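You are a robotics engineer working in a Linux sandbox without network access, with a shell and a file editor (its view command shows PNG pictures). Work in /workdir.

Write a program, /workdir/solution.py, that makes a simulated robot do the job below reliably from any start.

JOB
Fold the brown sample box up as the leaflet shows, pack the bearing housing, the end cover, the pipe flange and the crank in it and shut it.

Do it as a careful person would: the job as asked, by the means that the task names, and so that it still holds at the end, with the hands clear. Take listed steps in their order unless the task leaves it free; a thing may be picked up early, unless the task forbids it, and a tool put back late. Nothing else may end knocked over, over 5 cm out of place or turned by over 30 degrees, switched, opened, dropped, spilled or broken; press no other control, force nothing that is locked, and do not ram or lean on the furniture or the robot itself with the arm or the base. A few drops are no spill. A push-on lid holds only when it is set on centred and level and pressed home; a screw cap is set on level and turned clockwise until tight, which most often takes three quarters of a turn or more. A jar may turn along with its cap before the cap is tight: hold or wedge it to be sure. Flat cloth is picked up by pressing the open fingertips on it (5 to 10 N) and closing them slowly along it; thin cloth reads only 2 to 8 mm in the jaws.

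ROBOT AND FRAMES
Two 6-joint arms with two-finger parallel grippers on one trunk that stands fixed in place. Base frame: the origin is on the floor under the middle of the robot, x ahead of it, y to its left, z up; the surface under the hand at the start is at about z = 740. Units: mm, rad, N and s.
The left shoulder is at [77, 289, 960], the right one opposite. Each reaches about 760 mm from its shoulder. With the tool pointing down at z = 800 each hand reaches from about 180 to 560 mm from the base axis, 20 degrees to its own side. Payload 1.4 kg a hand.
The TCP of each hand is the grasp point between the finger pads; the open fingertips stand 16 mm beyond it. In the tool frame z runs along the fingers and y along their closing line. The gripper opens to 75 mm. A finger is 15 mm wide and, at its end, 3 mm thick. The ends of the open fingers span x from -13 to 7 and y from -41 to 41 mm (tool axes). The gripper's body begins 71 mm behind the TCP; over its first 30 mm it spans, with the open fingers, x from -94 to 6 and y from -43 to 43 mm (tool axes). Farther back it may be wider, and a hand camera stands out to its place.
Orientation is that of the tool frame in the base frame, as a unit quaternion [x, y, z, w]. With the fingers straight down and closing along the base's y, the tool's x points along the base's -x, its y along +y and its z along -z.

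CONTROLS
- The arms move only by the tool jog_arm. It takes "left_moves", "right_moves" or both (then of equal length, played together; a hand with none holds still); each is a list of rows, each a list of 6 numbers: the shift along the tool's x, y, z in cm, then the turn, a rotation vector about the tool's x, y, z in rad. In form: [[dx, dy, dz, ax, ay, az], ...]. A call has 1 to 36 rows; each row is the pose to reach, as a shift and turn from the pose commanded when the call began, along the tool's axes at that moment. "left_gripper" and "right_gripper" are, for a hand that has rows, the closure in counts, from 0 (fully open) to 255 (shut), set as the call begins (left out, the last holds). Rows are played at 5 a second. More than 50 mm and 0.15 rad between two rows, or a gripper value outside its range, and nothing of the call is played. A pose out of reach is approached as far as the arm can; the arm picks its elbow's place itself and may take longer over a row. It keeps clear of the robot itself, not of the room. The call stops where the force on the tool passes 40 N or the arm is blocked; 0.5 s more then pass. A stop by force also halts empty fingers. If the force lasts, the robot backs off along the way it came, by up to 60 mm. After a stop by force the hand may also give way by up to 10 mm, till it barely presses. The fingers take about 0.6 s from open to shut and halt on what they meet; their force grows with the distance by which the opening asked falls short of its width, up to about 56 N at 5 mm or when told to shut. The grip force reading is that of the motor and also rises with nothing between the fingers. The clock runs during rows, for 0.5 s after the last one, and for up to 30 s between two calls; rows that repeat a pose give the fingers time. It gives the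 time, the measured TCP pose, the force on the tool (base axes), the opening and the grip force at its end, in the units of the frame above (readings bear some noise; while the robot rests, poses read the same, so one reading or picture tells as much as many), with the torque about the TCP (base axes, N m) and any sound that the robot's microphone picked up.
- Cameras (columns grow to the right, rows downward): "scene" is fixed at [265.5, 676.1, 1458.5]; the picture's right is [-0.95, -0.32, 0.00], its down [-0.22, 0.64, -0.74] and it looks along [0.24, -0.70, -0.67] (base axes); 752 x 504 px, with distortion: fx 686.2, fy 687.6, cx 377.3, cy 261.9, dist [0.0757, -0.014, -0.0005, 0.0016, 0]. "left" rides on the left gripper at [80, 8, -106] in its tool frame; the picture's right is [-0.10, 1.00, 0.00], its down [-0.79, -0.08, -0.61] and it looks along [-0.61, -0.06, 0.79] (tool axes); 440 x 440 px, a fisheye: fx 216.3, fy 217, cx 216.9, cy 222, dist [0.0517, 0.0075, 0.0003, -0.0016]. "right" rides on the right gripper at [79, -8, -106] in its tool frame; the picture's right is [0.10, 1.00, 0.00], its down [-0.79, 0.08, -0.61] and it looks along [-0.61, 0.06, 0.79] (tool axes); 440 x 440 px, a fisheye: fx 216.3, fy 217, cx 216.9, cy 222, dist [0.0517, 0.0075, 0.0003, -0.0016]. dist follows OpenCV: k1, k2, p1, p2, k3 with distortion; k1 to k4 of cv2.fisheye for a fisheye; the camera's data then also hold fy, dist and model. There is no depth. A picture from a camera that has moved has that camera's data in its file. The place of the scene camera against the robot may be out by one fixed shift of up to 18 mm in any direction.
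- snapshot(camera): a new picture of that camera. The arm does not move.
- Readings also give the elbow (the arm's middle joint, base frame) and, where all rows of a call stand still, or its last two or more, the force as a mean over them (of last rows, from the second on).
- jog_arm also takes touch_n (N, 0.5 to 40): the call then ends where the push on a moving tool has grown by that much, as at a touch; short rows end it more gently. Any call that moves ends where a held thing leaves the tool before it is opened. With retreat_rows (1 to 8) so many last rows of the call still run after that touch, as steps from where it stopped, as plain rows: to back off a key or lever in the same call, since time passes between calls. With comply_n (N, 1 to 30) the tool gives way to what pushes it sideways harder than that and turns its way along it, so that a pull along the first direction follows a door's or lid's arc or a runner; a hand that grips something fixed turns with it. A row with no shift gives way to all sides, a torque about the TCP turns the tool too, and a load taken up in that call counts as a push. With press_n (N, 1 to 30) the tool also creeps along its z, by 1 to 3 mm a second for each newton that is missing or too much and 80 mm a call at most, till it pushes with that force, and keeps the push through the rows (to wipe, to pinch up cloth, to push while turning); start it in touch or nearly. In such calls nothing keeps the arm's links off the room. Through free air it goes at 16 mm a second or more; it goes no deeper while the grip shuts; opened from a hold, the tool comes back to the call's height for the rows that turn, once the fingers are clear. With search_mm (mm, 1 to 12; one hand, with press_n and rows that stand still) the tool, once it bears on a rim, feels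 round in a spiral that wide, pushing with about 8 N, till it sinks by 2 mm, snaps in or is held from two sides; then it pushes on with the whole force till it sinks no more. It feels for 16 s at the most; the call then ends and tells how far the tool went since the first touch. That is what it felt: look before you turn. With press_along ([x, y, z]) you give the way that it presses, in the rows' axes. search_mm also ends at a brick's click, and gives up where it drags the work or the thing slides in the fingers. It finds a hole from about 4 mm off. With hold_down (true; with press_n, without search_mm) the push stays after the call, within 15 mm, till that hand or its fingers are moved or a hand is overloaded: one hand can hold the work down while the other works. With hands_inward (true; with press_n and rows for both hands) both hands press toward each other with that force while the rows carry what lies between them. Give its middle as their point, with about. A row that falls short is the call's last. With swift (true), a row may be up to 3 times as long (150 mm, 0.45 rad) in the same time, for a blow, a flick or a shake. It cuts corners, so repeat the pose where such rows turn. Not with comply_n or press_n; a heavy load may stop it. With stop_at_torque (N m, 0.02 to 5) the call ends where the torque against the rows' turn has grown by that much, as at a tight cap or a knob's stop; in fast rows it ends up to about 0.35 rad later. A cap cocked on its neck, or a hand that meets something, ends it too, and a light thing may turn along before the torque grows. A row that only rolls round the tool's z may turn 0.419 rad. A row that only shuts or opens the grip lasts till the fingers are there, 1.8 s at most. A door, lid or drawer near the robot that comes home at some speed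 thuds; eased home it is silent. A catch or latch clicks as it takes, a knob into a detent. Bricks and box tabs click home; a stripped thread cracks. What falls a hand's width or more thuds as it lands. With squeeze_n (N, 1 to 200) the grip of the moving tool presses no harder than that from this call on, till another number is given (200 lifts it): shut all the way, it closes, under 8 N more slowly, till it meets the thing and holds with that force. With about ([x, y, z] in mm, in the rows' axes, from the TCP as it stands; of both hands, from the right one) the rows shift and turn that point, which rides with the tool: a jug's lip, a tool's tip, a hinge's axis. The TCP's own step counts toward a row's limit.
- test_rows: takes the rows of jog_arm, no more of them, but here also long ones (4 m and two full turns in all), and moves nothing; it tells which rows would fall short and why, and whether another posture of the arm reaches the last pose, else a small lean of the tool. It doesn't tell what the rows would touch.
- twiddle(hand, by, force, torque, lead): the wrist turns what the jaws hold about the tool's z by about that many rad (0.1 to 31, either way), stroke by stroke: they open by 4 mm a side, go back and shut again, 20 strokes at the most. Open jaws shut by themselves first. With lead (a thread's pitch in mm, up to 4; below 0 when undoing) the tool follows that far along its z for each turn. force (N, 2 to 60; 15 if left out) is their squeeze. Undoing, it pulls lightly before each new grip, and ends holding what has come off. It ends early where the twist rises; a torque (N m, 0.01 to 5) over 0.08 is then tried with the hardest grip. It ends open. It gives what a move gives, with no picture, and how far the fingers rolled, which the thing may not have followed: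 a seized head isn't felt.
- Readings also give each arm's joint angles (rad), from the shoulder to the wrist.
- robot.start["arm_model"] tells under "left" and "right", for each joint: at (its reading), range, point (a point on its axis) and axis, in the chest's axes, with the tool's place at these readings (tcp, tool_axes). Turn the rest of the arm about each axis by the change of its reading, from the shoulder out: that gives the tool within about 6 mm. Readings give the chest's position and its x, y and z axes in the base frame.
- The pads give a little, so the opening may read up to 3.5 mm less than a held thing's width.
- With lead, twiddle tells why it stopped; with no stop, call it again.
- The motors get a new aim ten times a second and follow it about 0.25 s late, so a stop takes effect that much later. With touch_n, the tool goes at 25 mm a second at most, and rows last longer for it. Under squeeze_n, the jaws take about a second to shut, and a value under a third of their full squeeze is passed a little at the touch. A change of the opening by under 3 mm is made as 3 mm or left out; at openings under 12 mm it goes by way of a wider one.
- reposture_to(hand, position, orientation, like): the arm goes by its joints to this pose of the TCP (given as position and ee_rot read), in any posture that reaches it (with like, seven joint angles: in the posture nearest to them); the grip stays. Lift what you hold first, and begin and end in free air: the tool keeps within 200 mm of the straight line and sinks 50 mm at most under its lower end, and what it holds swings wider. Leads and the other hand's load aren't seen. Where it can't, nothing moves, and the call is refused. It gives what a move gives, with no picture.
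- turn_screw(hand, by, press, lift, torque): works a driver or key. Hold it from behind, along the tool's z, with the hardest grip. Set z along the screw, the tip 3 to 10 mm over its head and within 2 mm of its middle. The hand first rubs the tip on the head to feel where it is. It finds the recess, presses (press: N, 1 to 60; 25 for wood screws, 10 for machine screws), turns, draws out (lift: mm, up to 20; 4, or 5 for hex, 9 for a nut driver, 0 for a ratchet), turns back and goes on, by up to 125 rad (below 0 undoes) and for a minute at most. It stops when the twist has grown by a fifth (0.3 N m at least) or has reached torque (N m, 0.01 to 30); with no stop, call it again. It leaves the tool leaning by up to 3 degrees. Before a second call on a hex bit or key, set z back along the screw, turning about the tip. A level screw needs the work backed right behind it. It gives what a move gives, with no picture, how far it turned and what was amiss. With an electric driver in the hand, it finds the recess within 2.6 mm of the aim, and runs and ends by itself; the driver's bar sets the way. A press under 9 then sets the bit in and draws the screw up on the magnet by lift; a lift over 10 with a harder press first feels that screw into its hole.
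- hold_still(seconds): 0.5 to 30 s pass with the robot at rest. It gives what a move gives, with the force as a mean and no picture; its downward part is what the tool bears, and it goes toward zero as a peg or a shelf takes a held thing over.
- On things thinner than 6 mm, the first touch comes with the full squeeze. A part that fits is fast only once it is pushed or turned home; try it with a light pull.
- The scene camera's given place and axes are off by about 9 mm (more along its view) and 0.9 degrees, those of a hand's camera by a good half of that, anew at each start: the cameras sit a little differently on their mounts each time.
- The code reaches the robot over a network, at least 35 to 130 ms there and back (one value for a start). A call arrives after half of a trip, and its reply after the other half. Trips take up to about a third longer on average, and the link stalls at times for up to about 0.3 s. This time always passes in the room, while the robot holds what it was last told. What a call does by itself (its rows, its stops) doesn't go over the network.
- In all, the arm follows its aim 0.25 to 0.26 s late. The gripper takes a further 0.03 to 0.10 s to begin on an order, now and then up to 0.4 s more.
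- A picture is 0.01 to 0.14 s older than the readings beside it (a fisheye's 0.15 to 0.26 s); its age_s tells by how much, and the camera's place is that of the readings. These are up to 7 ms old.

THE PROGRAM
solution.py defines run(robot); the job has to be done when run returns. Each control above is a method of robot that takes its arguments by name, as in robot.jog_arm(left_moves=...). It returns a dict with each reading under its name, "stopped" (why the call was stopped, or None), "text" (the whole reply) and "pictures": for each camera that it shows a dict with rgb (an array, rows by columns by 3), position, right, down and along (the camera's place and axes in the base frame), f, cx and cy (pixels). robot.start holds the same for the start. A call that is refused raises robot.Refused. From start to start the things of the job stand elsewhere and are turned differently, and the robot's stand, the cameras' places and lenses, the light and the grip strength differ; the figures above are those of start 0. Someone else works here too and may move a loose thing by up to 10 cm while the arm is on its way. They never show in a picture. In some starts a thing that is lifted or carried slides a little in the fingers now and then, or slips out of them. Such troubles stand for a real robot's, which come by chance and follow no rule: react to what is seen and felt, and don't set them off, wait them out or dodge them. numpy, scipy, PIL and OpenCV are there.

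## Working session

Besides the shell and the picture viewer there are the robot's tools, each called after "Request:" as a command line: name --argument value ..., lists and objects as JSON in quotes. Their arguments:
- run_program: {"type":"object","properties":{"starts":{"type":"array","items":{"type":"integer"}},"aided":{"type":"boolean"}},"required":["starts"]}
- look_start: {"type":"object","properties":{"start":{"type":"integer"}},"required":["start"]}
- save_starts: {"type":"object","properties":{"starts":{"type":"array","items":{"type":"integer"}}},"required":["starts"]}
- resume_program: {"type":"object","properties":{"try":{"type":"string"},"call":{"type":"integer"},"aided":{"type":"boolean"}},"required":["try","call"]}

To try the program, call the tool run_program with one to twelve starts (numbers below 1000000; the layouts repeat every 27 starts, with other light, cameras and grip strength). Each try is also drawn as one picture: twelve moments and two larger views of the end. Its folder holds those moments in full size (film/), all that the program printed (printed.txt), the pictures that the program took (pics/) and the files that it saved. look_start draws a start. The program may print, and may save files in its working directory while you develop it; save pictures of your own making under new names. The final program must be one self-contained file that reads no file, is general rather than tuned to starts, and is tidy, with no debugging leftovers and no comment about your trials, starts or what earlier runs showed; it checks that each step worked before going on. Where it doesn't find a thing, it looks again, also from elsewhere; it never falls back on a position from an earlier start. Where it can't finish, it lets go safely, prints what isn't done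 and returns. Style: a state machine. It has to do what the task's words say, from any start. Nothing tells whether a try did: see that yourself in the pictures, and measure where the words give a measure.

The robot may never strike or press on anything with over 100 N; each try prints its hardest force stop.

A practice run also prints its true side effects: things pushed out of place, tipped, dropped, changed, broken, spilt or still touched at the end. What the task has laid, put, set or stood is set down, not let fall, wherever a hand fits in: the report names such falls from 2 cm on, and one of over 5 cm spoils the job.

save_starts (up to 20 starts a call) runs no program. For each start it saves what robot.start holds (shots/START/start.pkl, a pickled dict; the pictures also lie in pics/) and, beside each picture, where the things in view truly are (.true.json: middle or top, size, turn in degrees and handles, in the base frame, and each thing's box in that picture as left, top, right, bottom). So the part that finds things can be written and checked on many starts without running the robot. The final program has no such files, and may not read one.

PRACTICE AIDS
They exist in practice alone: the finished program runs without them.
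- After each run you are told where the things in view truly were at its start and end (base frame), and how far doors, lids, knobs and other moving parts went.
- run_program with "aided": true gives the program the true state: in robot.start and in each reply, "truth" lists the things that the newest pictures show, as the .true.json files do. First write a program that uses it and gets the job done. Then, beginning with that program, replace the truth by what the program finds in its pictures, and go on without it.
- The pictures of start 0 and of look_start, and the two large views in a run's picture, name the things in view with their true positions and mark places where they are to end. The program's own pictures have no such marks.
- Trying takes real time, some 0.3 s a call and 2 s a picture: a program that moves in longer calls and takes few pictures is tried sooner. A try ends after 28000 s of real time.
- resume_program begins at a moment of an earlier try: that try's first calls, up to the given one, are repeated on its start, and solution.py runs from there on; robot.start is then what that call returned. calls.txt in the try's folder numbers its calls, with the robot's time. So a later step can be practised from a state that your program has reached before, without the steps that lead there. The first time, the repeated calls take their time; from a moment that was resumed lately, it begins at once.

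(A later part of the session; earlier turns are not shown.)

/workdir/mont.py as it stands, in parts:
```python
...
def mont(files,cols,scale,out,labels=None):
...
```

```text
truly, at the start (base frame, mm): brown sample box middle [494.0, -42.0, 741.0], turned 58.0 degrees; bearing housing middle [423.0, 214.0, 751.0], turned -45.0 degrees; brown sample box inside top [493.0, -41.0, 743.0], turned 58.0 degrees; end cover middle [437.0, 361.0, 751.0], turned 125.0 degrees; pipe flange middle [375.0, -327.0, 752.0], turned 67.0 degrees; crank middle [406.0, -221.0, 751.0], turned -59.0 degrees; brown sample box right lid wing middle [390.0, 150.0, 741.0], turned to 0.0 degrees (shut 90.0, open 0.0); brown sample box left side middle [433.0, -140.0, 741.0], turned to 0.0 degrees (shut 90.0, open 0.0); brown sample box left back ear middle [352.0, -89.0, 741.0], turned to 0.0 degrees (shut 90.0, open 0.0); brown sample box lid flap middle [262.0, 104.0, 741.0], turned to 0.0 degrees (shut 90.0, open 0.0); brown sample box lid middle [336.0, 58.0, 741.0], turned to -0.0 degrees (shut 90.0, open 0.0); brown sample box right back ear middle [475.0, 107.0, 741.0], turned to 0.0 degrees (shut 90.0, open 0.0); brown sample box left front ear middle [515.0, -192.0, 741.0], turned to 0.0 degrees (shut 90.0, open 0.0); brown sample box left lid wing middle [277.0, -31.0, 741.0], turned to 0.0 degrees (shut 90.0, open 0.0); brown sample box back wall middle [413.0, 10.0, 741.0], turned to -0.0 degrees (shut 90.0, open 0.0); brown sample box right side middle [556.0, 57.0, 741.0], turned to 0.0 degrees (shut 90.0, open 0.0)
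truly, at the end (base frame, mm): brown sample box inside top [418.0, -3.0, 743.0], turned 90.0 degrees; brown sample box left side middle [420.0, -99.0, 761.0], turned to 90.9 degrees (shut 90.0, open 0.0); brown sample box right side middle [419.0, 93.0, 761.0], turned to 90.4 degrees (shut 90.0, open 0.0); brown sample box right lid wing middle [416.0, 89.0, 762.0], turned to 87.2 degrees (shut 90.0, open 0.0); brown sample box back wall middle [343.0, -4.0, 761.0], turned to 90.6 degrees (shut 90.0, open 0.0); brown sample box lid middle [415.0, -3.0, 777.0], turned to 92.2 degrees (shut 90.0, open 0.0); brown sample box wall top middle [493.0, -3.0, 781.0], turned to 80.6 degrees (shut 90.0, open 0.0); brown sample box inner wall middle [489.0, -3.0, 763.0], turned to 98.2 degrees (shut 90.0, open 0.0); brown sample box front wall middle [496.0, -3.0, 761.0], turned to 89.3 degrees (shut 90.0, open 0.0)
truly, parts that move: brown sample box right lid wing turns from 90 (shut) to 0 (open) degrees: 0 at the start, 0 to 97.6 on the way, 87.2 at the end; brown sample box left side turns from 90 (shut) to 0 (open) degrees: 0 at the start, 0 to 160.1 on the way, 90.9 at the end; brown sample box left back ear turns from 90 (shut) to 0 (open) degrees: 0 at the start, -77.1 to 159.9 on the way, 92.1 at the end; brown sample box lid flap turns from 90 (shut) to 0 (open) degrees: 0 at the start, 0 to 172 on the way, 98.9 at the end; brown sample box lid turns from 90 (shut) to 0 (open) degrees: -0 at the start, -0.4 to 92.2 on the way, 92.2 at the end; brown sample box right back ear turns from 90 (shut) to 0 (open) degrees: 0 at the start, -77.4 to 152.1 on the way, 90 at the end; brown sample box left front ear turns from 90 (shut) to 0 (open) degrees: 0 at the start,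 -77.1 to 153.6 on the way, 89.5 at the end; brown sample box left lid wing turns from 90 (shut) to 0 (open) degrees: 0 at the start, 0 to 96 on the way, 87.3 at the end
clear: the bearing housing isn't in the fingers

start 223: the program ran to its end; ended at 1551 s after 1086 calls; force stops 2, the hardest at 40 N; side effects: none; picture: runs/079_start223/film.png
truly, at the start (base frame, mm): brown sample box middle [342.0, -35.0, 741.0], turned -104.0 degrees; bearing housing middle [593.0, 227.0, 751.0], turned 125.0 degrees; brown sample box inside top [344.0, -35.0, 743.0], turned -104.0 degrees; end cover middle [269.0, 206.0, 751.0], turned 107.0 degrees; pipe flange middle [220.0, -342.0, 752.0], turned 50.0 degrees; crank middle [363.0, -294.0, 751.0], turned 55.0 degrees; brown sample box left side middle [370.0, 78.0, 741.0], turned to 0.0 degrees (shut 90.0, open 0.0); brown sample box left front ear middle [275.0, 101.0, 741.0], turned to 0.0 degrees (shut 90.0, open 0.0); brown sample box front wall middle [249.0, -11.0, 741.0], turned to -0.0 degrees (shut 90.0, open 0.0); brown sample box left back ear middle [463.0, 55.0, 741.0], turned to 0.0 degrees (shut 90.0, open 0.0); brown sample box wall top middle [226.0, -6.0, 741.0], turned to 0.0 degrees (shut 90.0, open 0.0); brown sample box inner wall middle [205.0, 0.0, 741.0], turned to 0.0 degrees (shut 90.0, open 0.0); brown sample box right side middle [314.0, -147.0, 741.0], turned to 0.0 degrees (shut 90.0, open 0.0); brown sample box right front ear middle [220.0, -124.0, 741.0], turned to 0.0 degrees (shut 90.0, open 0.0); brown sample box back wall middle [436.0, -58.0, 741.0], turned to -0.0 degrees (shut 90.0, open 0.0); brown sample box right back ear middle [407.0, -170.0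, 741.0], turned to 0.0 degrees (shut 90.0, open 0.0)
truly, at the end (base frame, mm): brown sample box middle [411.0, 281.0, 757.0], turned 41.0 degrees; brown sample box inside top [410.0, 282.0, 758.0], turned 41.0 degrees; pipe flange middle [474.0, -389.0, 752.0], turned 94.0 degrees; crank middle [376.0, -390.0, 751.0], turned 130.0 degrees; brown sample box left back ear middle [307.0, 285.0, 767.0], turned to 93.5 degrees (shut 90.0, open 0.0); brown sample box back wall middle [348.0, 354.0, 759.0], turned to -0.7 degrees (shut 90.0, open 0.0); brown sample box left side middle [337.0, 216.0, 763.0], turned to 90.4 degrees (shut 90.0, open 0.0); brown sample box right back ear middle [418.0, 381.0, 788.0], turned to 95.1 degrees (shut 90.0, open 0.0); brown sample box lid middle [289.0, 422.0, 759.0], turned to -0.5 degrees (shut 90.0, open 0.0); brown sample box left lid wing middle [207.0, 355.0, 744.0], turned to 0.6 degrees (shut 90.0, open 0.0); brown sample box wall top middle [456.0, 221.0, 794.0], turned to 81.3 degrees (shut 90.0, open 0.0); brown sample box inner wall middle [455.0, 226.0, 776.0], turned to 97.5 degrees (shut 90.0, open 0.0); brown sample box right side middle [482.0, 341.0, 790.0], turned to 89.9 degrees (shut 90.0, open 0.0); brown sample box front wall middle [460.0, 221.0, 775.0], turned to 89.3 degrees (shut 90.0, open 0.0); brown sample box lid flap middle [242.0, 473.0, 774.0], turned to 98.8 degrees (shut 90.0, open 0.0); brown sample box right lid wing middle [367.0, 493.0, 774.0], turned to 0.3 degrees (shut 90.0, open 0.0)
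truly, parts that move: brown sample box left side turns from 90 (shut) to 0 (open) degrees: 0 at the start, 0 to 160 on the way, 90.4 at the end; brown sample box left front ear turns from 90 (shut) to 0 (open) degrees: 0 at the start, -76.6 to 141.1 on the way, 89.5 at the end; brown sample box front wall turns from 90 (shut) to 0 (open) degrees: -0 at the start, -0.9 to 90.7 on the way, 89.3 at the end; brown sample box left back ear turns from 90 (shut) to 0 (open) degrees: 0 at the start, -76.5 to 162.1 on the way, 93.5 at the end; brown sample box wall top turns from 90 (shut) to 0 (open) degrees: 0 at the start, -1 to 97.6 on the way, 81.3 at the end; brown sample box inner wall turns from 90 (shut) to 0 (open) degrees: 0 at the start, 0 to 109.5 on the way, 97.5 at the end; brown sample box right side turns from 90 (shut) to 0 (open) degrees: 0 at the start, 0 to 160.4 on the way, 89.9 at the end; brown sample box right front ear turns from 90 (shut) to 0 (open) degrees: 0 at the start, -77.9 to 143.7 on the way, 89.5 at the end
survey: the views of the blank disagree
wings: stopped in row 1 (left hand): the force on the tool passed its limit at 40 N (the readings are from after the stop); the commanded pose is now the measured one
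wings: stopped (left hand): the force on the tool passed its limit at 40 N (the readings are from after the stop); the commanded pose is now the measured one
wings: the box isn't to be made out
Not done: creasing the wings, raising the back wall, packing the parts, shutting the lid

start 224: the program ran to its end; ended at 1200 s after 696 calls; force stops 1, the hardest at 40 N; side effects: none; picture: runs/079_start224/film.png
truly, at the start (base frame, mm): brown sample box middle [366.0, -108.0, 741.0], turned -91.0 degrees; bearing housing middle [260.0, 151.0, 751.0], turned -144.0 degrees; brown sample box inside top [367.0, -108.0, 743.0], turned -91.0 degrees; end cover middle [489.0, 113.0, 751.0], turned 166.0 degrees; pipe flange middle [400.0, -328.0, 752.0], turned 39.0 degrees; crank middle [310.0, -371.0, 751.0], turned 99.0 degrees; brown sample box left front ear middle [271.0, 10.0, 741.0], turned to 0.0 degrees (shut 90.0, open 0.0); brown sample box left side middle [368.0, 8.0, 741.0], turned to 0.0 degrees (shut 90.0, open 0.0); brown sample box front wall middle [269.0, -106.0, 741.0], turned to -0.0 degrees (shut 90.0, open 0.0); brown sample box wall top middle [246.0, -105.0, 741.0], turned to 0.0 degrees (shut 90.0, open 0.0); brown sample box inner wall middle [224.0, -105.0, 741.0], turned to 0.0 degrees (shut 90.0, open 0.0); brown sample box right front ear middle [266.0, -222.0, 741.0], turned to 0.0 degrees (shut 90.0, open 0.0); brown sample box right side middle [363.0, -224.0, 741.0], turned to 0.0 degrees (shut 90.0, open 0.0); brown sample box left back ear middle [464.0, 6.0, 741.0], turned to 0.0 degrees (shut 90.0, open 0.0); brown sample box back wall middle [462.0, -110.0, 741.0], turned to -0.0 degrees (shut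 90.0, open 0.0); brown sample box right back ear middle [459.0, -226.0, 741.0], turned to 0.0 degrees (shut 90.0, open 0.0)
truly, at the end (base frame, mm): brown sample box inside top [415.0, 4.0, 743.0], turned 91.0 degrees; brown sample box left side middle [418.0, -92.0, 761.0], turned to 90.9 degrees (shut 90.0, open 0.0); brown sample box right side middle [415.0, 101.0, 761.0], turned to 89.9 degrees (shut 90.0, open 0.0); brown sample box right lid wing middle [412.0, 97.0, 762.0], turned to 87.1 degrees (shut 90.0, open 0.0); brown sample box back wall middle [340.0, 3.0, 761.0], turned to 90.7 degrees (shut 90.0, open 0.0); brown sample box lid middle [412.0, 4.0, 777.0], turned to 92.1 degrees (shut 90.0, open 0.0); brown sample box wall top middle [490.0, 5.0, 781.0], turned to 81.0 degrees (shut 90.0, open 0.0); brown sample box inner wall middle [486.0, 5.0, 762.0], turned to 97.8 degrees (shut 90.0, open 0.0); brown sample box front wall middle [493.0, 5.0, 761.0], turned to 89.3 degrees (shut 90.0, open 0.0)
truly, parts that move: brown sample box left front ear turns from 90 (shut) to 0 (open) degrees: 0 at the start, -78.9 to 145.1 on the way, 89.5 at the end; brown sample box left side turns from 90 (shut) to 0 (open) degrees: 0 at the start, 0 to 160.6 on the way, 90.9 at the end; brown sample box front wall turns from 90 (shut) to 0 (open) degrees: -0 at the start, -0.8 to 91.1 on the way, 89.3 at the end; brown sample box wall top turns from 90 (shut) to 0 (open) degrees: 0 at the start, -1.1 to 98 on the way, 81 at the end; brown sample box inner wall turns from 90 (shut) to 0 (open) degrees: 0 at the start, 0 to 111.2 on the way, 97.8 at the end; brown sample box right front ear turns from 90 (shut) to 0 (open) degrees: 0 at the start, -78.2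 to 144 on the way, 89.5 at the end; brown sample box right side turns from 90 (shut) to 0 (open) degrees: 0 at the start, 0 to 160.4 on the way, 89.9 at the end; brown sample box left back ear turns from 90 (shut) to 0 (open) degrees: 0 at the start, -78.8 to 152.4 on the way, 90.8 at the end
sides: stopped in row 2 (left hand): the force on the tool passed its limit at 40 N (the readings are from after the stop); the commanded pose is now the measured one

start 225: the program ran to its end; ended at 1215 s after 687 calls; force stops 0; side effects: none; picture: runs/079_start225/film.png
truly, at the start (base frame, mm): brown sample box middle [519.0, -143.0, 741.0], turned 63.0 degrees; bearing housing middle [528.0, 96.0, 751.0], turned -105.0 degrees; brown sample box inside top [518.0, -142.0, 743.0], turned 63.0 degrees; end cover middle [243.0, 183.0, 751.0], turned -83.0 degrees; pipe flange middle [277.0, -331.0, 752.0], turned 126.0 degrees; crank middle [427.0, -418.0, 751.0], turned -31.0 degrees; brown sample box lid flap middle [276.0, -18.0, 741.0], turned to 0.0 degrees (shut 90.0, open 0.0); brown sample box lid middle [353.0, -57.0, 741.0], turned to 0.0 degrees (shut 90.0, open 0.0); brown sample box right lid wing middle [399.0, 39.0, 741.0], turned to 0.0 degrees (shut 90.0, open 0.0); brown sample box left back ear middle [381.0, -202.0, 741.0], turned to 0.0 degrees (shut 90.0, open 0.0); brown sample box left lid wing middle [302.0, -151.0, 741.0], turned to 0.0 degrees (shut 90.0, open 0.0); brown sample box left side middle [466.0, -246.0, 741.0], turned to 0.0 degrees (shut 90.0, open 0.0); brown sample box back wall middle [434.0, -99.0, 741.0], turned to -0.0 degrees (shut 90.0, open 0.0); brown sample box right back ear middle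 [487.0, 4.0, 741.0], turned to 0.0 degrees (shut 90.0, open 0.0); brown sample box left front ear middle [553.0, -291.0, 741.0], turned to 0.0 degrees (shut 90.0, open 0.0); brown sample box right side middle [573.0, -40.0, 741.0], turned to 0.0 degrees (shut 90.0, open 0.0)
truly, at the end (base frame, mm): brown sample box inside top [417.0, -1.0, 743.0], turned 91.0 degrees; brown sample box left side middle [420.0, -97.0, 761.0], turned to 91.0 degrees (shut 90.0, open 0.0); brown sample box right side middle [417.0, 96.0, 761.0], turned to 90.5 degrees (shut 90.0, open 0.0); brown sample box right lid wing middle [415.0, 92.0, 762.0], turned to 87.2 degrees (shut 90.0, open 0.0); brown sample box back wall middle [342.0, -2.0, 761.0], turned to 90.6 degrees (shut 90.0, open 0.0); brown sample box lid middle [414.0, -1.0, 777.0], turned to 92.2 degrees (shut 90.0, open 0.0); brown sample box wall top middle [492.0, 0.0, 781.0], turned to 80.4 degrees (shut 90.0, open 0.0); brown sample box inner wall middle [488.0, 0.0, 763.0], turned to 98.4 degrees (shut 90.0, open 0.0); brown sample box front wall middle [496.0, 0.0, 761.0], turned to 89.3 degrees (shut 90.0, open 0.0)
truly, parts that move: brown sample box lid flap turns from 90 (shut) to 0 (open) degrees: 0 at the start, 0 to 172 on the way, 98.4 at the end; brown sample box lid turns from 90 (shut) to 0 (open) degrees: 0 at the start, -0.4 to 92.2 on the way, 92.2 at the end; brown sample box right lid wing turns from 90 (shut) to 0 (open) degrees: 0 at the start, 0 to 97.8 on the way, 87.2 at the end; brown sample box left back ear turns from 90 (shut) to 0 (open) degrees: 0 at the start, -77.5 to 158.1 on the way, 90.9 at the end; brown sample box left lid wing turns from 90 (shut) to 0 (open) degrees: 0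 at the start, 0 to 91.3 on the way, 87.3 at the end; brown sample box left side turns from 90 (shut) to 0 (open) degrees: 0 at the start, 0 to 160.2 on the way, 91 at the end; brown sample box back wall turns from 90 (shut) to 0 (open) degrees: -0 at the start, -0.4 to 90.7 on the way, 90.6 at the end; brown sample box right back ear turns from 90 (shut) to 0 (open) degrees: 0 at the start, -78.3 to 147.6 on the way, 89.9 at the end

start 226: the program ran to its end; ended at 297 s after 193 calls; force stops 10, the hardest at 40 N; side effects: none; picture: runs/079_start226/film.png
truly, at the start (base frame, mm): brown sample box middle [296.0, 13.0, 741.0], turned -103.0 degrees; bearing housing middle [321.0, 202.0, 751.0], turned 97.0 degrees; brown sample box inside top [297.0, 12.0, 743.0], turned -103.0 degrees; end cover middle [512.0, 142.0, 751.0], turned -148.0 degrees; pipe flange middle [265.0, -215.0, 752.0], turned 106.0 degrees; crank middle [358.0, -235.0, 751.0], turned -43.0 degrees; brown sample box left side middle [321.0, 126.0, 741.0], turned to 0.0 degrees (shut 90.0, open 0.0); brown sample box right back ear middle [363.0, -121.0, 741.0], turned to 0.0 degrees (shut 90.0, open 0.0); brown sample box left back ear middle [414.0, 105.0, 741.0], turned to 0.0 degrees (shut 90.0, open 0.0); brown sample box right lid wing middle [457.0, -133.0, 741.0], turned to 0.0 degrees (shut 90.0, open 0.0); brown sample box left front ear middle [226.0, 147.0, 741.0], turned to 0.0 degrees (shut 90.0, open 0.0); brown sample box right side middle [270.0, -101.0, 741.0], turned to 0.0 degrees (shut 90.0, open 0.0); brown sample box back wall middle [389.0, -8.0, 741.0], turned to -0.0 degrees (shut 90.0, open 0.0); brown sample box front wall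 middle [202.0, 34.0, 741.0], turned to -0.0 degrees (shut 90.0, open 0.0); brown sample box wall top middle [179.0, 39.0, 741.0], turned to -0.0 degrees (shut 90.0, open 0.0); brown sample box lid middle [478.0, -28.0, 741.0], turned to 0.0 degrees (shut 90.0, open 0.0)
truly, at the end (base frame, mm): brown sample box middle [296.0, 13.0, 742.0], turned -103.0 degrees; bearing housing middle [409.0, 381.0, 751.0], turned 173.0 degrees; brown sample box inside top [297.0, 12.0, 743.0], turned -103.0 degrees; end cover middle [512.0, 142.0, 751.0], turned -148.0 degrees; pipe flange middle [400.0, -390.0, 752.0], turned -175.0 degrees; crank middle [497.0, -386.0, 751.0], turned 51.0 degrees; brown sample box right back ear middle [363.0, -121.0, 742.0], turned to 0.0 degrees (shut 90.0, open 0.0); brown sample box right side middle [270.0, -101.0, 742.0], turned to 0.0 degrees (shut 90.0, open 0.0); brown sample box left side middle [321.0, 126.0, 742.0], turned to 0.0 degrees (shut 90.0, open 0.0); brown sample box right lid wing middle [457.0, -133.0, 742.0], turned to 0.1 degrees (shut 90.0, open 0.0); brown sample box left back ear middle [414.0, 105.0, 742.0], turned to 0.0 degrees (shut 90.0, open 0.0); brown sample box left front ear middle [226.0, 147.0, 742.0], turned to -0.0 degrees (shut 90.0, open 0.0); brown sample box right front ear middle [175.0, -79.0, 742.0], turned to -0.0 degrees (shut 90.0, open 0.0); brown sample box left lid wing middle [504.0, 75.0, 742.0], turned to 0.0 degrees (shut 90.0, open 0.0); brown sample box back wall middle [389.0, -8.0, 742.0], turned to -0.0 degrees (shut 90.0, open 0.0); brown sample box lid middle [478.0, -28.0, 742.0], turned to 0.1 degrees (shut 90.0, open 0.0)
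truly, parts that move: brown sample box left side turns from 90 (shut) to 0 (open) degrees: 0 at the start, 0 to 0 on the way, 0 at the end; brown sample box right back ear turns from 90 (shut) to 0 (open) degrees: 0 at the start, 0 to 0 on the way, 0 at the end; brown sample box left back ear turns from 90 (shut) to 0 (open) degrees: 0 at the start, 0 to 0 on the way, 0 at the end; brown sample box right lid wing turns from 90 (shut) to 0 (open) degrees: 0 at the start, 0 to 0.1 on the way, 0.1 at the end; brown sample box left front ear turns from 90 (shut) to 0 (open) degrees: 0 at the start, 0 to 0 on the way, -0 at the end; brown sample box right side turns from 90 (shut) to 0 (open) degrees: 0 at the start, 0 to 0 on the way, 0 at the end; brown sample box back wall turns from 90 (shut) to 0 (open) degrees: -0 at the start, -0 to -0 on the way, -0 at the end; brown sample box front wall turns from 90 (shut) to 0 (open) degrees: -0 at the start, -0 to -0 on the way, -0 at the end
clear: stopped in row 1 (right hand): the held thing left the tool; the commanded pose is now the measured one
clear: the end cover isn't where it was
clear: the end cover isn't in the fingers
clear: stopped in row 5 (left hand): the force on the tool passed its limit at 40 N (the readings are from after the stop); the commanded pose is now the measured one
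clear: stopped in row 1 (left hand): the force on the tool passed its limit at 40 N (the readings are from after the stop); the commanded pose is now the measured one
clear: stopped in row 2 (left hand): the force on the tool passed its limit at 40 N (the readings are from after the stop); the commanded pose is now the measured one
clear: the end cover isn't in the fingers
clear: the end cover isn't where it was
clear: stopped in row 2 (left hand): the force on the tool passed its limit at 40 N (the readings are from after the stop); the commanded pose is now the measured one
clear: stopped in row 3 (left hand): the force on the tool passed its limit at 40 N (the readings are from after the stop); the commanded pose is now the measured one
clear: stopped in row 2 (left hand): the force on the tool passed its limit at 40 N (the readings are from after the stop); the commanded pose is now the measured one
clear: stopped in row 3 (left hand): the force on the tool passed its limit at 40 N (the readings are from after the stop); the commanded pose is now the measured one
clear: stopped in row 2 (left hand): the force on the tool passed its limit at 40 N (the readings are from after the stop); the commanded pose is now the measured one
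clear: stopped in row 3 (left hand): the force on the tool passed its limit at 40 N (the readings are from after the stop); the commanded pose is now the measured one
clear: stopped in row 1 (left hand): the force on the tool passed its limit at 40 N (the readings are from after the stop); the commanded pose is now the measured one
Not done: making room, laying the blank out, raising the sides, tucking the ears in, rolling the front wall in, creasing the flap, setting the flap, creasing the wings, raising the back wall, packing the parts, shutting the lid

start 227: the program ran to its end; ended at 1254 s after 701 calls; force stops 0; side effects: none; picture: runs/079_start227/film.png
truly, at the start (base frame, mm): brown sample box middle [524.0, -36.0, 741.0], turned 128.0 degrees; bearing housing middle [364.0, 204.0, 751.0], turned -173.0 degrees; brown sample box inside top [523.0, -37.0, 743.0], turned 128.0 degrees; end cover middle [513.0, 250.0, 751.0], turned 153.0 degrees; pipe flange middle [360.0, -320.0, 752.0], turned 70.0 degrees; crank middle [618.0, -213.0, 751.0], turned 160.0 degrees; brown sample box lid flap middle [310.0, -207.0, 741.0], turned to 0.0 degrees (shut 90.0, open 0.0); brown sample box lid middle [378.0, -153.0, 741.0], turned to 0.0 degrees (shut 90.0, open 0.0); brown sample box right lid wing middle [309.0, -71.0, 741.0], turned to 0.0 degrees (shut 90.0, open 0.0); brown sample box back wall middle [449.0, -96.0, 741.0], turned to -0.0 degrees (shut 90.0, open 0.0); brown sample box left lid wing middle [442.0, -238.0, 741.0], turned to 0.0 degrees (shut 90.0, open 0.0); brown sample box right back ear middle [378.0, -5.0, 741.0], turned to 0.0 degrees (shut 90.0, open 0.0); brown sample box right side middle [452.0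, 55.0, 741.0], turned to 0.0 degrees (shut 90.0, open 0.0); brown sample box left back ear middle [522.0, -186.0, 741.0], turned to 0.0 degrees (shut 90.0, open 0.0); brown sample box right front ear middle [529.0, 115.0, 741.0], turned to 0.0 degrees (shut 90.0, open 0.0); brown sample box left side middle [597.0, -127.0, 741.0], turned to 0.0 degrees (shut 90.0, open 0.0)
truly, at the end (base frame, mm): brown sample box middle [411.0, -2.0, 741.0], turned 91.0 degrees; brown sample box inside top [409.0, -2.0, 743.0], turned 91.0 degrees; brown sample box left side middle [412.0, -98.0, 761.0], turned to 91.3 degrees (shut 90.0, open 0.0); brown sample box right side middle [409.0, 95.0, 761.0], turned to 91.2 degrees (shut 90.0, open 0.0); brown sample box right lid wing middle [406.0, 91.0, 762.0], turned to 87.3 degrees (shut 90.0, open 0.0); brown sample box back wall middle [334.0, -3.0, 761.0], turned to 90.6 degrees (shut 90.0, open 0.0); brown sample box lid middle [406.0, -2.0, 777.0], turned to 92.2 degrees (shut 90.0, open 0.0); brown sample box wall top middle [484.0, 0.0, 781.0], turned to 80.6 degrees (shut 90.0, open 0.0); brown sample box lid flap middle [474.0, 0.0, 759.0], turned to 98.3 degrees (shut 90.0, open 0.0); brown sample box inner wall middle [481.0, 0.0, 763.0], turned to 98.2 degrees (shut 90.0, open 0.0); brown sample box front wall middle [488.0, 0.0, 761.0], turned to 89.3 degrees (shut 90.0, open 0.0)
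truly, parts that move: brown sample box lid flap turns from 90 (shut) to 0 (open) degrees: 0 at the start, 0 to 172 on the way, 98.3 at the end; brown sample box lid turns from 90 (shut) to 0 (open) degrees: 0 at the start, -0.8 to 92.2 on the way, 92.2 at the end; brown sample box right lid wing turns from 90 (shut) to 0 (open) degrees: 0 at the start, 0 to 96.3 on the way, 87.3 at the end; brown sample box back wall turns from 90 (shut) to 0 (open) degrees: -0 at the start, -0.5 to 90.7 on the way, 90.6 at the end; brown sample box left lid wing turns from 90 (shut) to 0 (open) degrees: 0 at the start, 0 to 100.2 on the way, 87.4 at the end; brown sample box right back ear turns from 90 (shut) to 0 (open) degrees: 0 at the start, -78.2 to 158.5 on the way, 91.2 at the end; brown sample box right side turns from 90 (shut) to 0 (open) degrees: 0 at the start, 0 to 160.4 on the way, 91.2 at the end; brown sample box left back ear turns from 90 (shut) to 0 (open) degrees: 0 at the start, -77.7 to 154.5 on the way, 90 at the end
```

View /workdir/runs/079_start223/film.png

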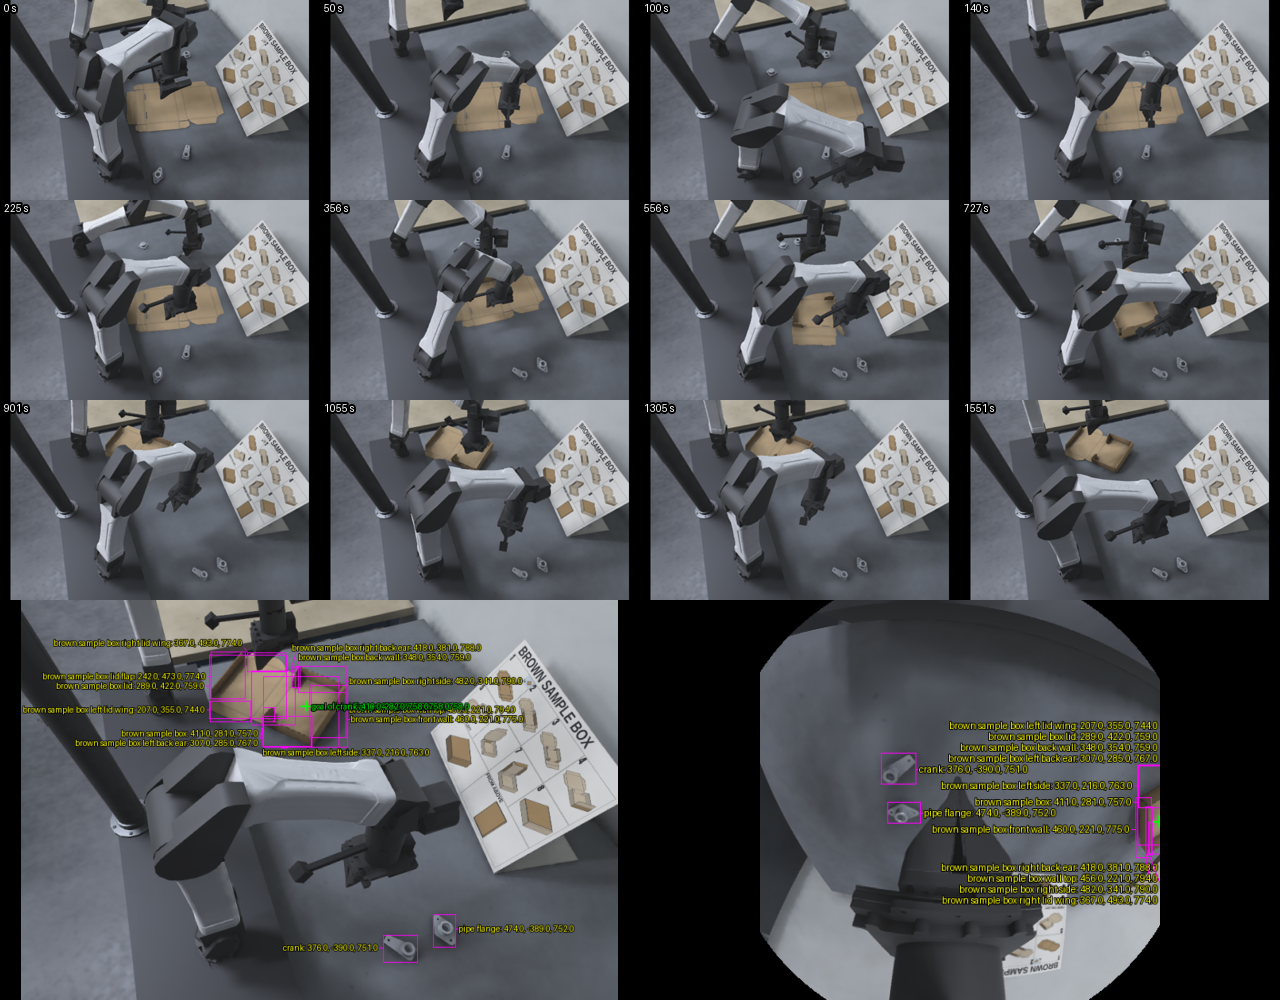

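View /workdir/runs/079_start226/film.png

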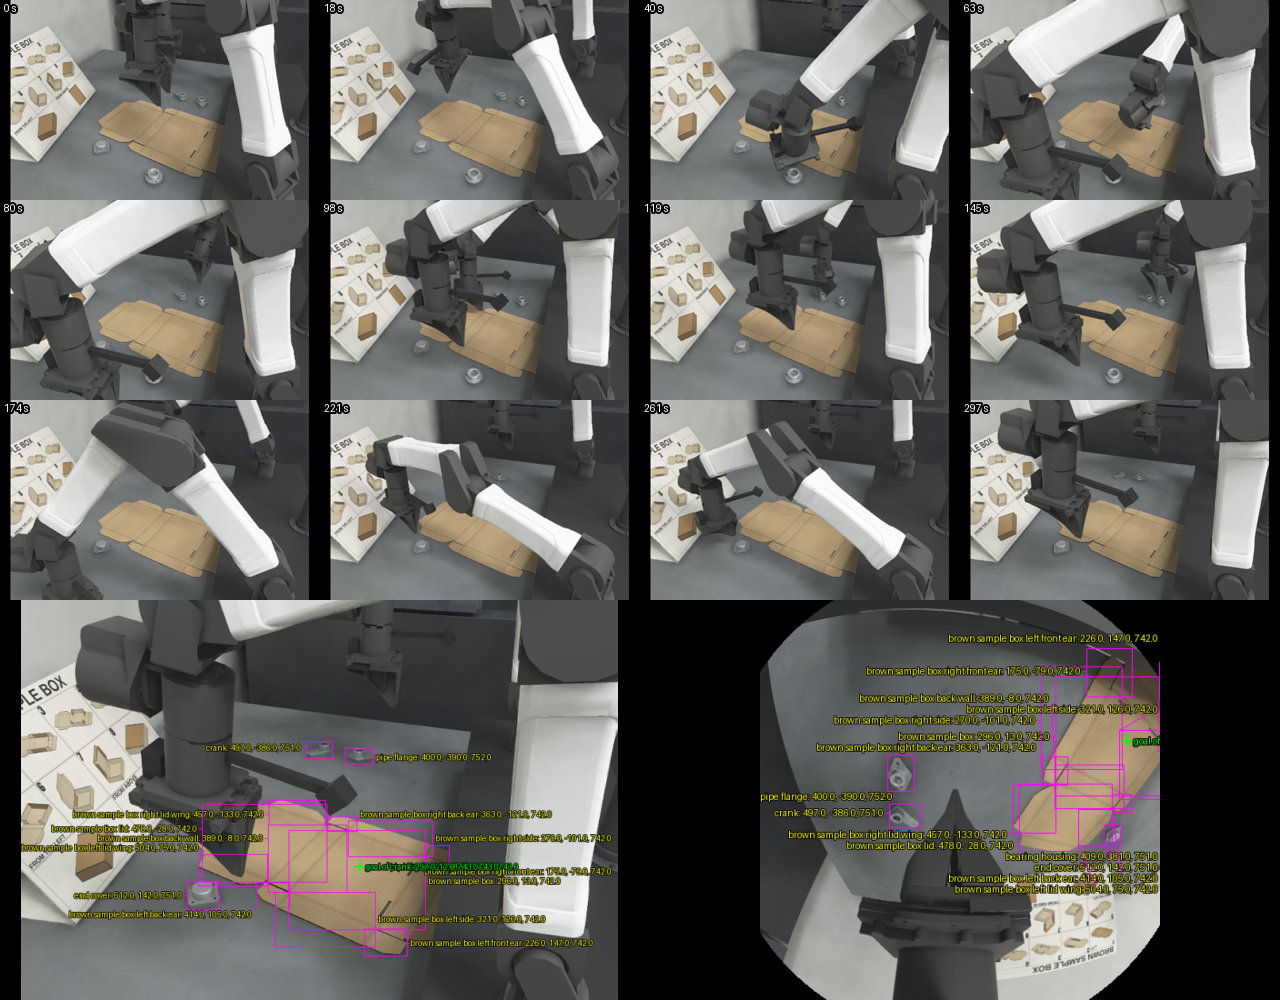

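```bash
cd /workdir; cp -r src src_079; cp solution.py sol_079.py; ls runs/079_start223 runs/079_start223/pics | head -30; ls runs/079_start223/pics | wc -l; head -c 1500 runs/079_start223/calls.txt; ls runs/079_start226/pics | tail -50 | tr '\n' ' '
```

```text
runs/079_start223:
calls.txt
film
film.png
pics
printed.txt
solution.py

runs/079_start223/pics:
000_left.json
000_left.png
000_right.json
000_right.png
000_scene.json
000_scene.png
005_left.json
005_left.png
006_right.json
006_right.png
010_left.json
010_left.png
014_left.json
014_left.png
018_left.json
018_left.png
021_left.json
021_left.png
025_left.json
025_left.png
029_left.json
616
1 0.8 s reposture_to
2 1.5 s reposture_to
3 3.2 s jog_arm
4 4.6 s hold_still
5 4.7 s snapshot
6 4.7 s snapshot
7 8.4 s jog_arm
8 9.8 s hold_still
9 9.8 s snapshot
10 12.9 s jog_arm
11 14.3 s hold_still
12 14.3 s snapshot
13 18.1 s jog_arm
14 19.4 s hold_still
15 19.5 s snapshot
16 21.9 s jog_arm
17 23.3 s hold_still
18 23.3 s snapshot
19 28.1 s jog_arm
20 29.4 s hold_still
21 29.4 s snapshot
22 33.6 s jog_arm
23 35.1 s hold_still
24 35.2 s snapshot
25 37.2 s jog_arm
26 38.5 s hold_still
27 38.6 s snapshot
28 40.7 s jog_arm
29 42.1 s hold_still
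30 42.1 s snapshot
31 44.5 s jog_arm
32 45.8 s hold_still
33 45.9 s snapshot
34 48.2 s jog_arm
35 49.6 s hold_still
36 49.6 s snapshot
37 52.4 s jog_arm
38 53.8 s hold_still
39 53.8 s snapshot
40 57.0 s jog_arm
41 58.3 s hold_still
42 58.4 s snapshot
43 60.7 s jog_arm
44 62.1 s hold_still
45 62.1 s snapshot
46 66.9 s jog_arm
47 68.3 s hold_still
48 68.3 s snapshot
49 72.7 s jog_arm
50 74.1 s hold_still
51 74.1 s snapshot
52 76.3 s jog_arm
53 77.6 s hold_still
54 77.7 s snapshot
55 80.3 s jog_arm
56 81.7 s hold_still
57 81.7 s snapshot
58 85.0 s jog_arm
59 86.3 s hold_still
60 86.4 s snapshot
61 88.9 s jog_arm
62 89.8 s jog_arm
63 90.6 s jog_arm
64 91.6 s jog_arm
65 92.3 s reposture_to
66 93.1 s reposture_to
67 95.1 s jog_arm
68 96.5 s hold_still
69 96.5 s snapshot
70 96.6 s snapshot
71 99.9 s jog_arm
72 101.2 s hold_still
73 101.3 s snapshot
74 104.2 s jog_arm
75 105.5 s hold_still
76 105.6 s snapshot
77 109.1 s jog_arm
78 110.5 s hold_087_right.json 087_right.png 091_right.json 091_right.png 107_left.json 107_left.png 108_right.json 108_right.png 112_left.json 112_left.png 113_right.json 113_right.png 116_right.json 116_right.png 129_left.json 129_left.png 142_right.json 142_right.png 155_left.json 155_left.png 163_left.json 163_left.png 164_right.json 164_right.png 167_left.json 167_left.png 168_right.json 168_right.png 172_left.json 172_left.png 184_left.json 184_left.png 185_right.json 185_right.png 189_left.json 189_left.png 190_right.json 190_right.png 193_left.json 193_left.png 206_left.json 206_left.png 207_right.json 207_right.png 211_left.json 211_left.png 212_right.json 212_right.png 215_left.json 215_left.png 
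```

```bash
cd /workdir; awk '$2>770 && $2<935' runs/079_start223/calls.txt | awk '{printf "%s:%s:%s ", $1,$2,substr($4,1,4)}' ; echo; ls runs/079_start223/pics/*.png | sed 's/.*\///' | awk -F_ '$1>480 && $1<640' | tr '\n' ' '; cat mont.py; cat runs/079_start223/pics/005_left.json | head -c 900; ls runs/079_start223/film
```

```text
460:770.3:jog_ 461:771.5:jog_ 462:773.0:jog_ 463:774.8:jog_ 464:778.3:hold 465:779.5:jog_ 466:781.0:jog_ 467:783.7:jog_ 468:785.0:hold 469:785.1:snap 470:785.2:snap 471:787.9:jog_ 472:790.3:jog_ 473:792.3:jog_ 474:794.1:jog_ 475:795.5:jog_ 476:796.9:jog_ 477:798.1:jog_ 478:799.4:jog_ 479:801.0:jog_ 480:802.4:jog_ 481:803.4:jog_ 482:807.9:hold 483:810.7:jog_ 484:812.9:jog_ 485:814.7:jog_ 486:816.0:hold 487:816.1:snap 488:816.2:snap 489:819.8:jog_ 490:821.4:jog_ 491:823.2:jog_ 492:824.3:jog_ 493:825.5:jog_ 494:827.7:jog_ 495:829.0:hold 496:829.1:snap 497:829.2:snap 498:835.9:jog_ 499:837.1:jog_ 500:840.1:jog_ 501:844.1:jog_ 502:845.0:jog_ 503:846.3:jog_ 504:847.1:jog_ 505:847.9:jog_ 506:848.9:jog_ 507:850.1:repo 508:853.7:jog_ 509:855.1:hold 510:855.1:snap 511:855.2:snap 512:860.1:jog_ 513:861.4:hold 514:861.5:snap 515:861.6:snap 516:866.0:jog_ 517:867.4:hold 518:867.4:snap 519:867.5:snap 520:871.2:jog_ 521:872.1:jog_ 522:872.9:jog_ 523:873.9:jog_ 524:874.6:repo 525:875.4:repo 526:877.5:jog_ 527:878.8:hold 528:878.9:snap 529:878.9:snap 530:881.7:jog_ 531:883.1:hold 532:883.1:snap 533:883.2:snap 534:885.9:jog_ 535:887.2:hold 536:887.3:snap 537:887.4:snap 538:889.6:jog_ 539:890.6:jog_ 540:891.3:jog_ 541:892.3:jog_ 542:894.5:jog_ 543:895.9:hold 544:895.9:snap 545:896.0:snap 546:901.0:jog_ 547:902.4:hold 548:902.4:snap 549:902.5:snap 550:908.1:jog_ 551:909.5:hold 552:909.5:snap 553:909.6:snap 554:913.1:jog_ 555:914.0:jog_ 556:914.8:jog_ 557:915.8:jog_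 558:917.7:jog_ 559:919.1:hold 560:919.1:snap 561:919.2:snap 562:924.1:jog_ 563:925.4:hold 564:925.5:snap 565:925.6:snap 566:930.0:jog_ 567:931.4:hold 568:931.4:snap 569:931.5:snap 570:934.9:jog_ 
485_left.png 486_right.png 507_left.png 508_right.png 521_left.png 522_right.png 540_left.png 541_right.png 549_left.png 550_right.png 564_left.png 565_right.png 568_left.png 569_right.png 572_left.png 573_right.png 582_left.png 583_right.png 586_left.png 587_right.png 590_left.png 591_right.png 598_left.png 599_right.png 603_left.png 604_right.png 607_left.png 608_right.png 615_left.png 616_right.png 619_left.png 620_right.png 623_left.png 624_right.png 631_left.png 632_right.png 635_left.png 636_right.png import sys,cv2,numpy as np
def mont(files,cols,scale,out,labels=None):
    ims=[cv2.imread(f) if isinstance(f,str) else f for f in files]
    ims=[cv2.resize(i,None,fx=scale,fy=scale,interpolation=cv2.INTER_AREA if scale<1 else cv2.INTER_CUBIC) for i in ims]
    h=max(i.shape[0] for i in ims);w=max(i.shape[1] for i in ims)
    rows=(len(ims)+cols-1)//cols
    M=np.zeros((rows*h,cols*w,3),np.uint8)
    for k,i in enumerate(ims):
        r,c=divmod(k,cols); M[r*h:r*h+i.shape[0],c*w:c*w+i.shape[1]]=i
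        if labels: cv2.putText(M,str(labels[k]),(c*w+4,r*h+16),0,0.55,(0,255,255),2)
    cv2.imwrite(out,M)
{"position": [253.8, 191.3, 1032.6], "right": [0.2625, 0.965, -0.0009], "down": [0.7665, -0.208, 0.6077], "along": [0.5862, -0.1602, -0.7942], "f": 216.3, "cx": 216.9, "cy": 222.0, "fy": 217.0, "dist": [0.0517, 0.0075, 0.0003, -0.0016], "model": "fisheye", "age_s": 0.172}00_0s.png
01_50s.png
02_100s.png
03_140s.png
04_225s.png
05_356s.png
06_556s.png
07_727s.png
08_901s.png
09_1055s.png
10_1305s.png
11_1551s.png
```

```bash
cd /workdir; python3 - <<'E'
from mont import mont
n=['540_left','541_right','549_left','550_right','564_left','565_right','568_left','569_right','582_left','583_right','598_left','599_right']
mont([f'runs/079_start223/pics/{x}.png' for x in n],4,0.75,'v/m.png',n)
n=['107_left','108_right','112_left','113_right','155_left','163_left','167_left','172_left']
mont([f'runs/079_start226/pics/{x}.png' for x in n],4,0.8,'v/m1.png',n)
E
```

```text
(no output)
```

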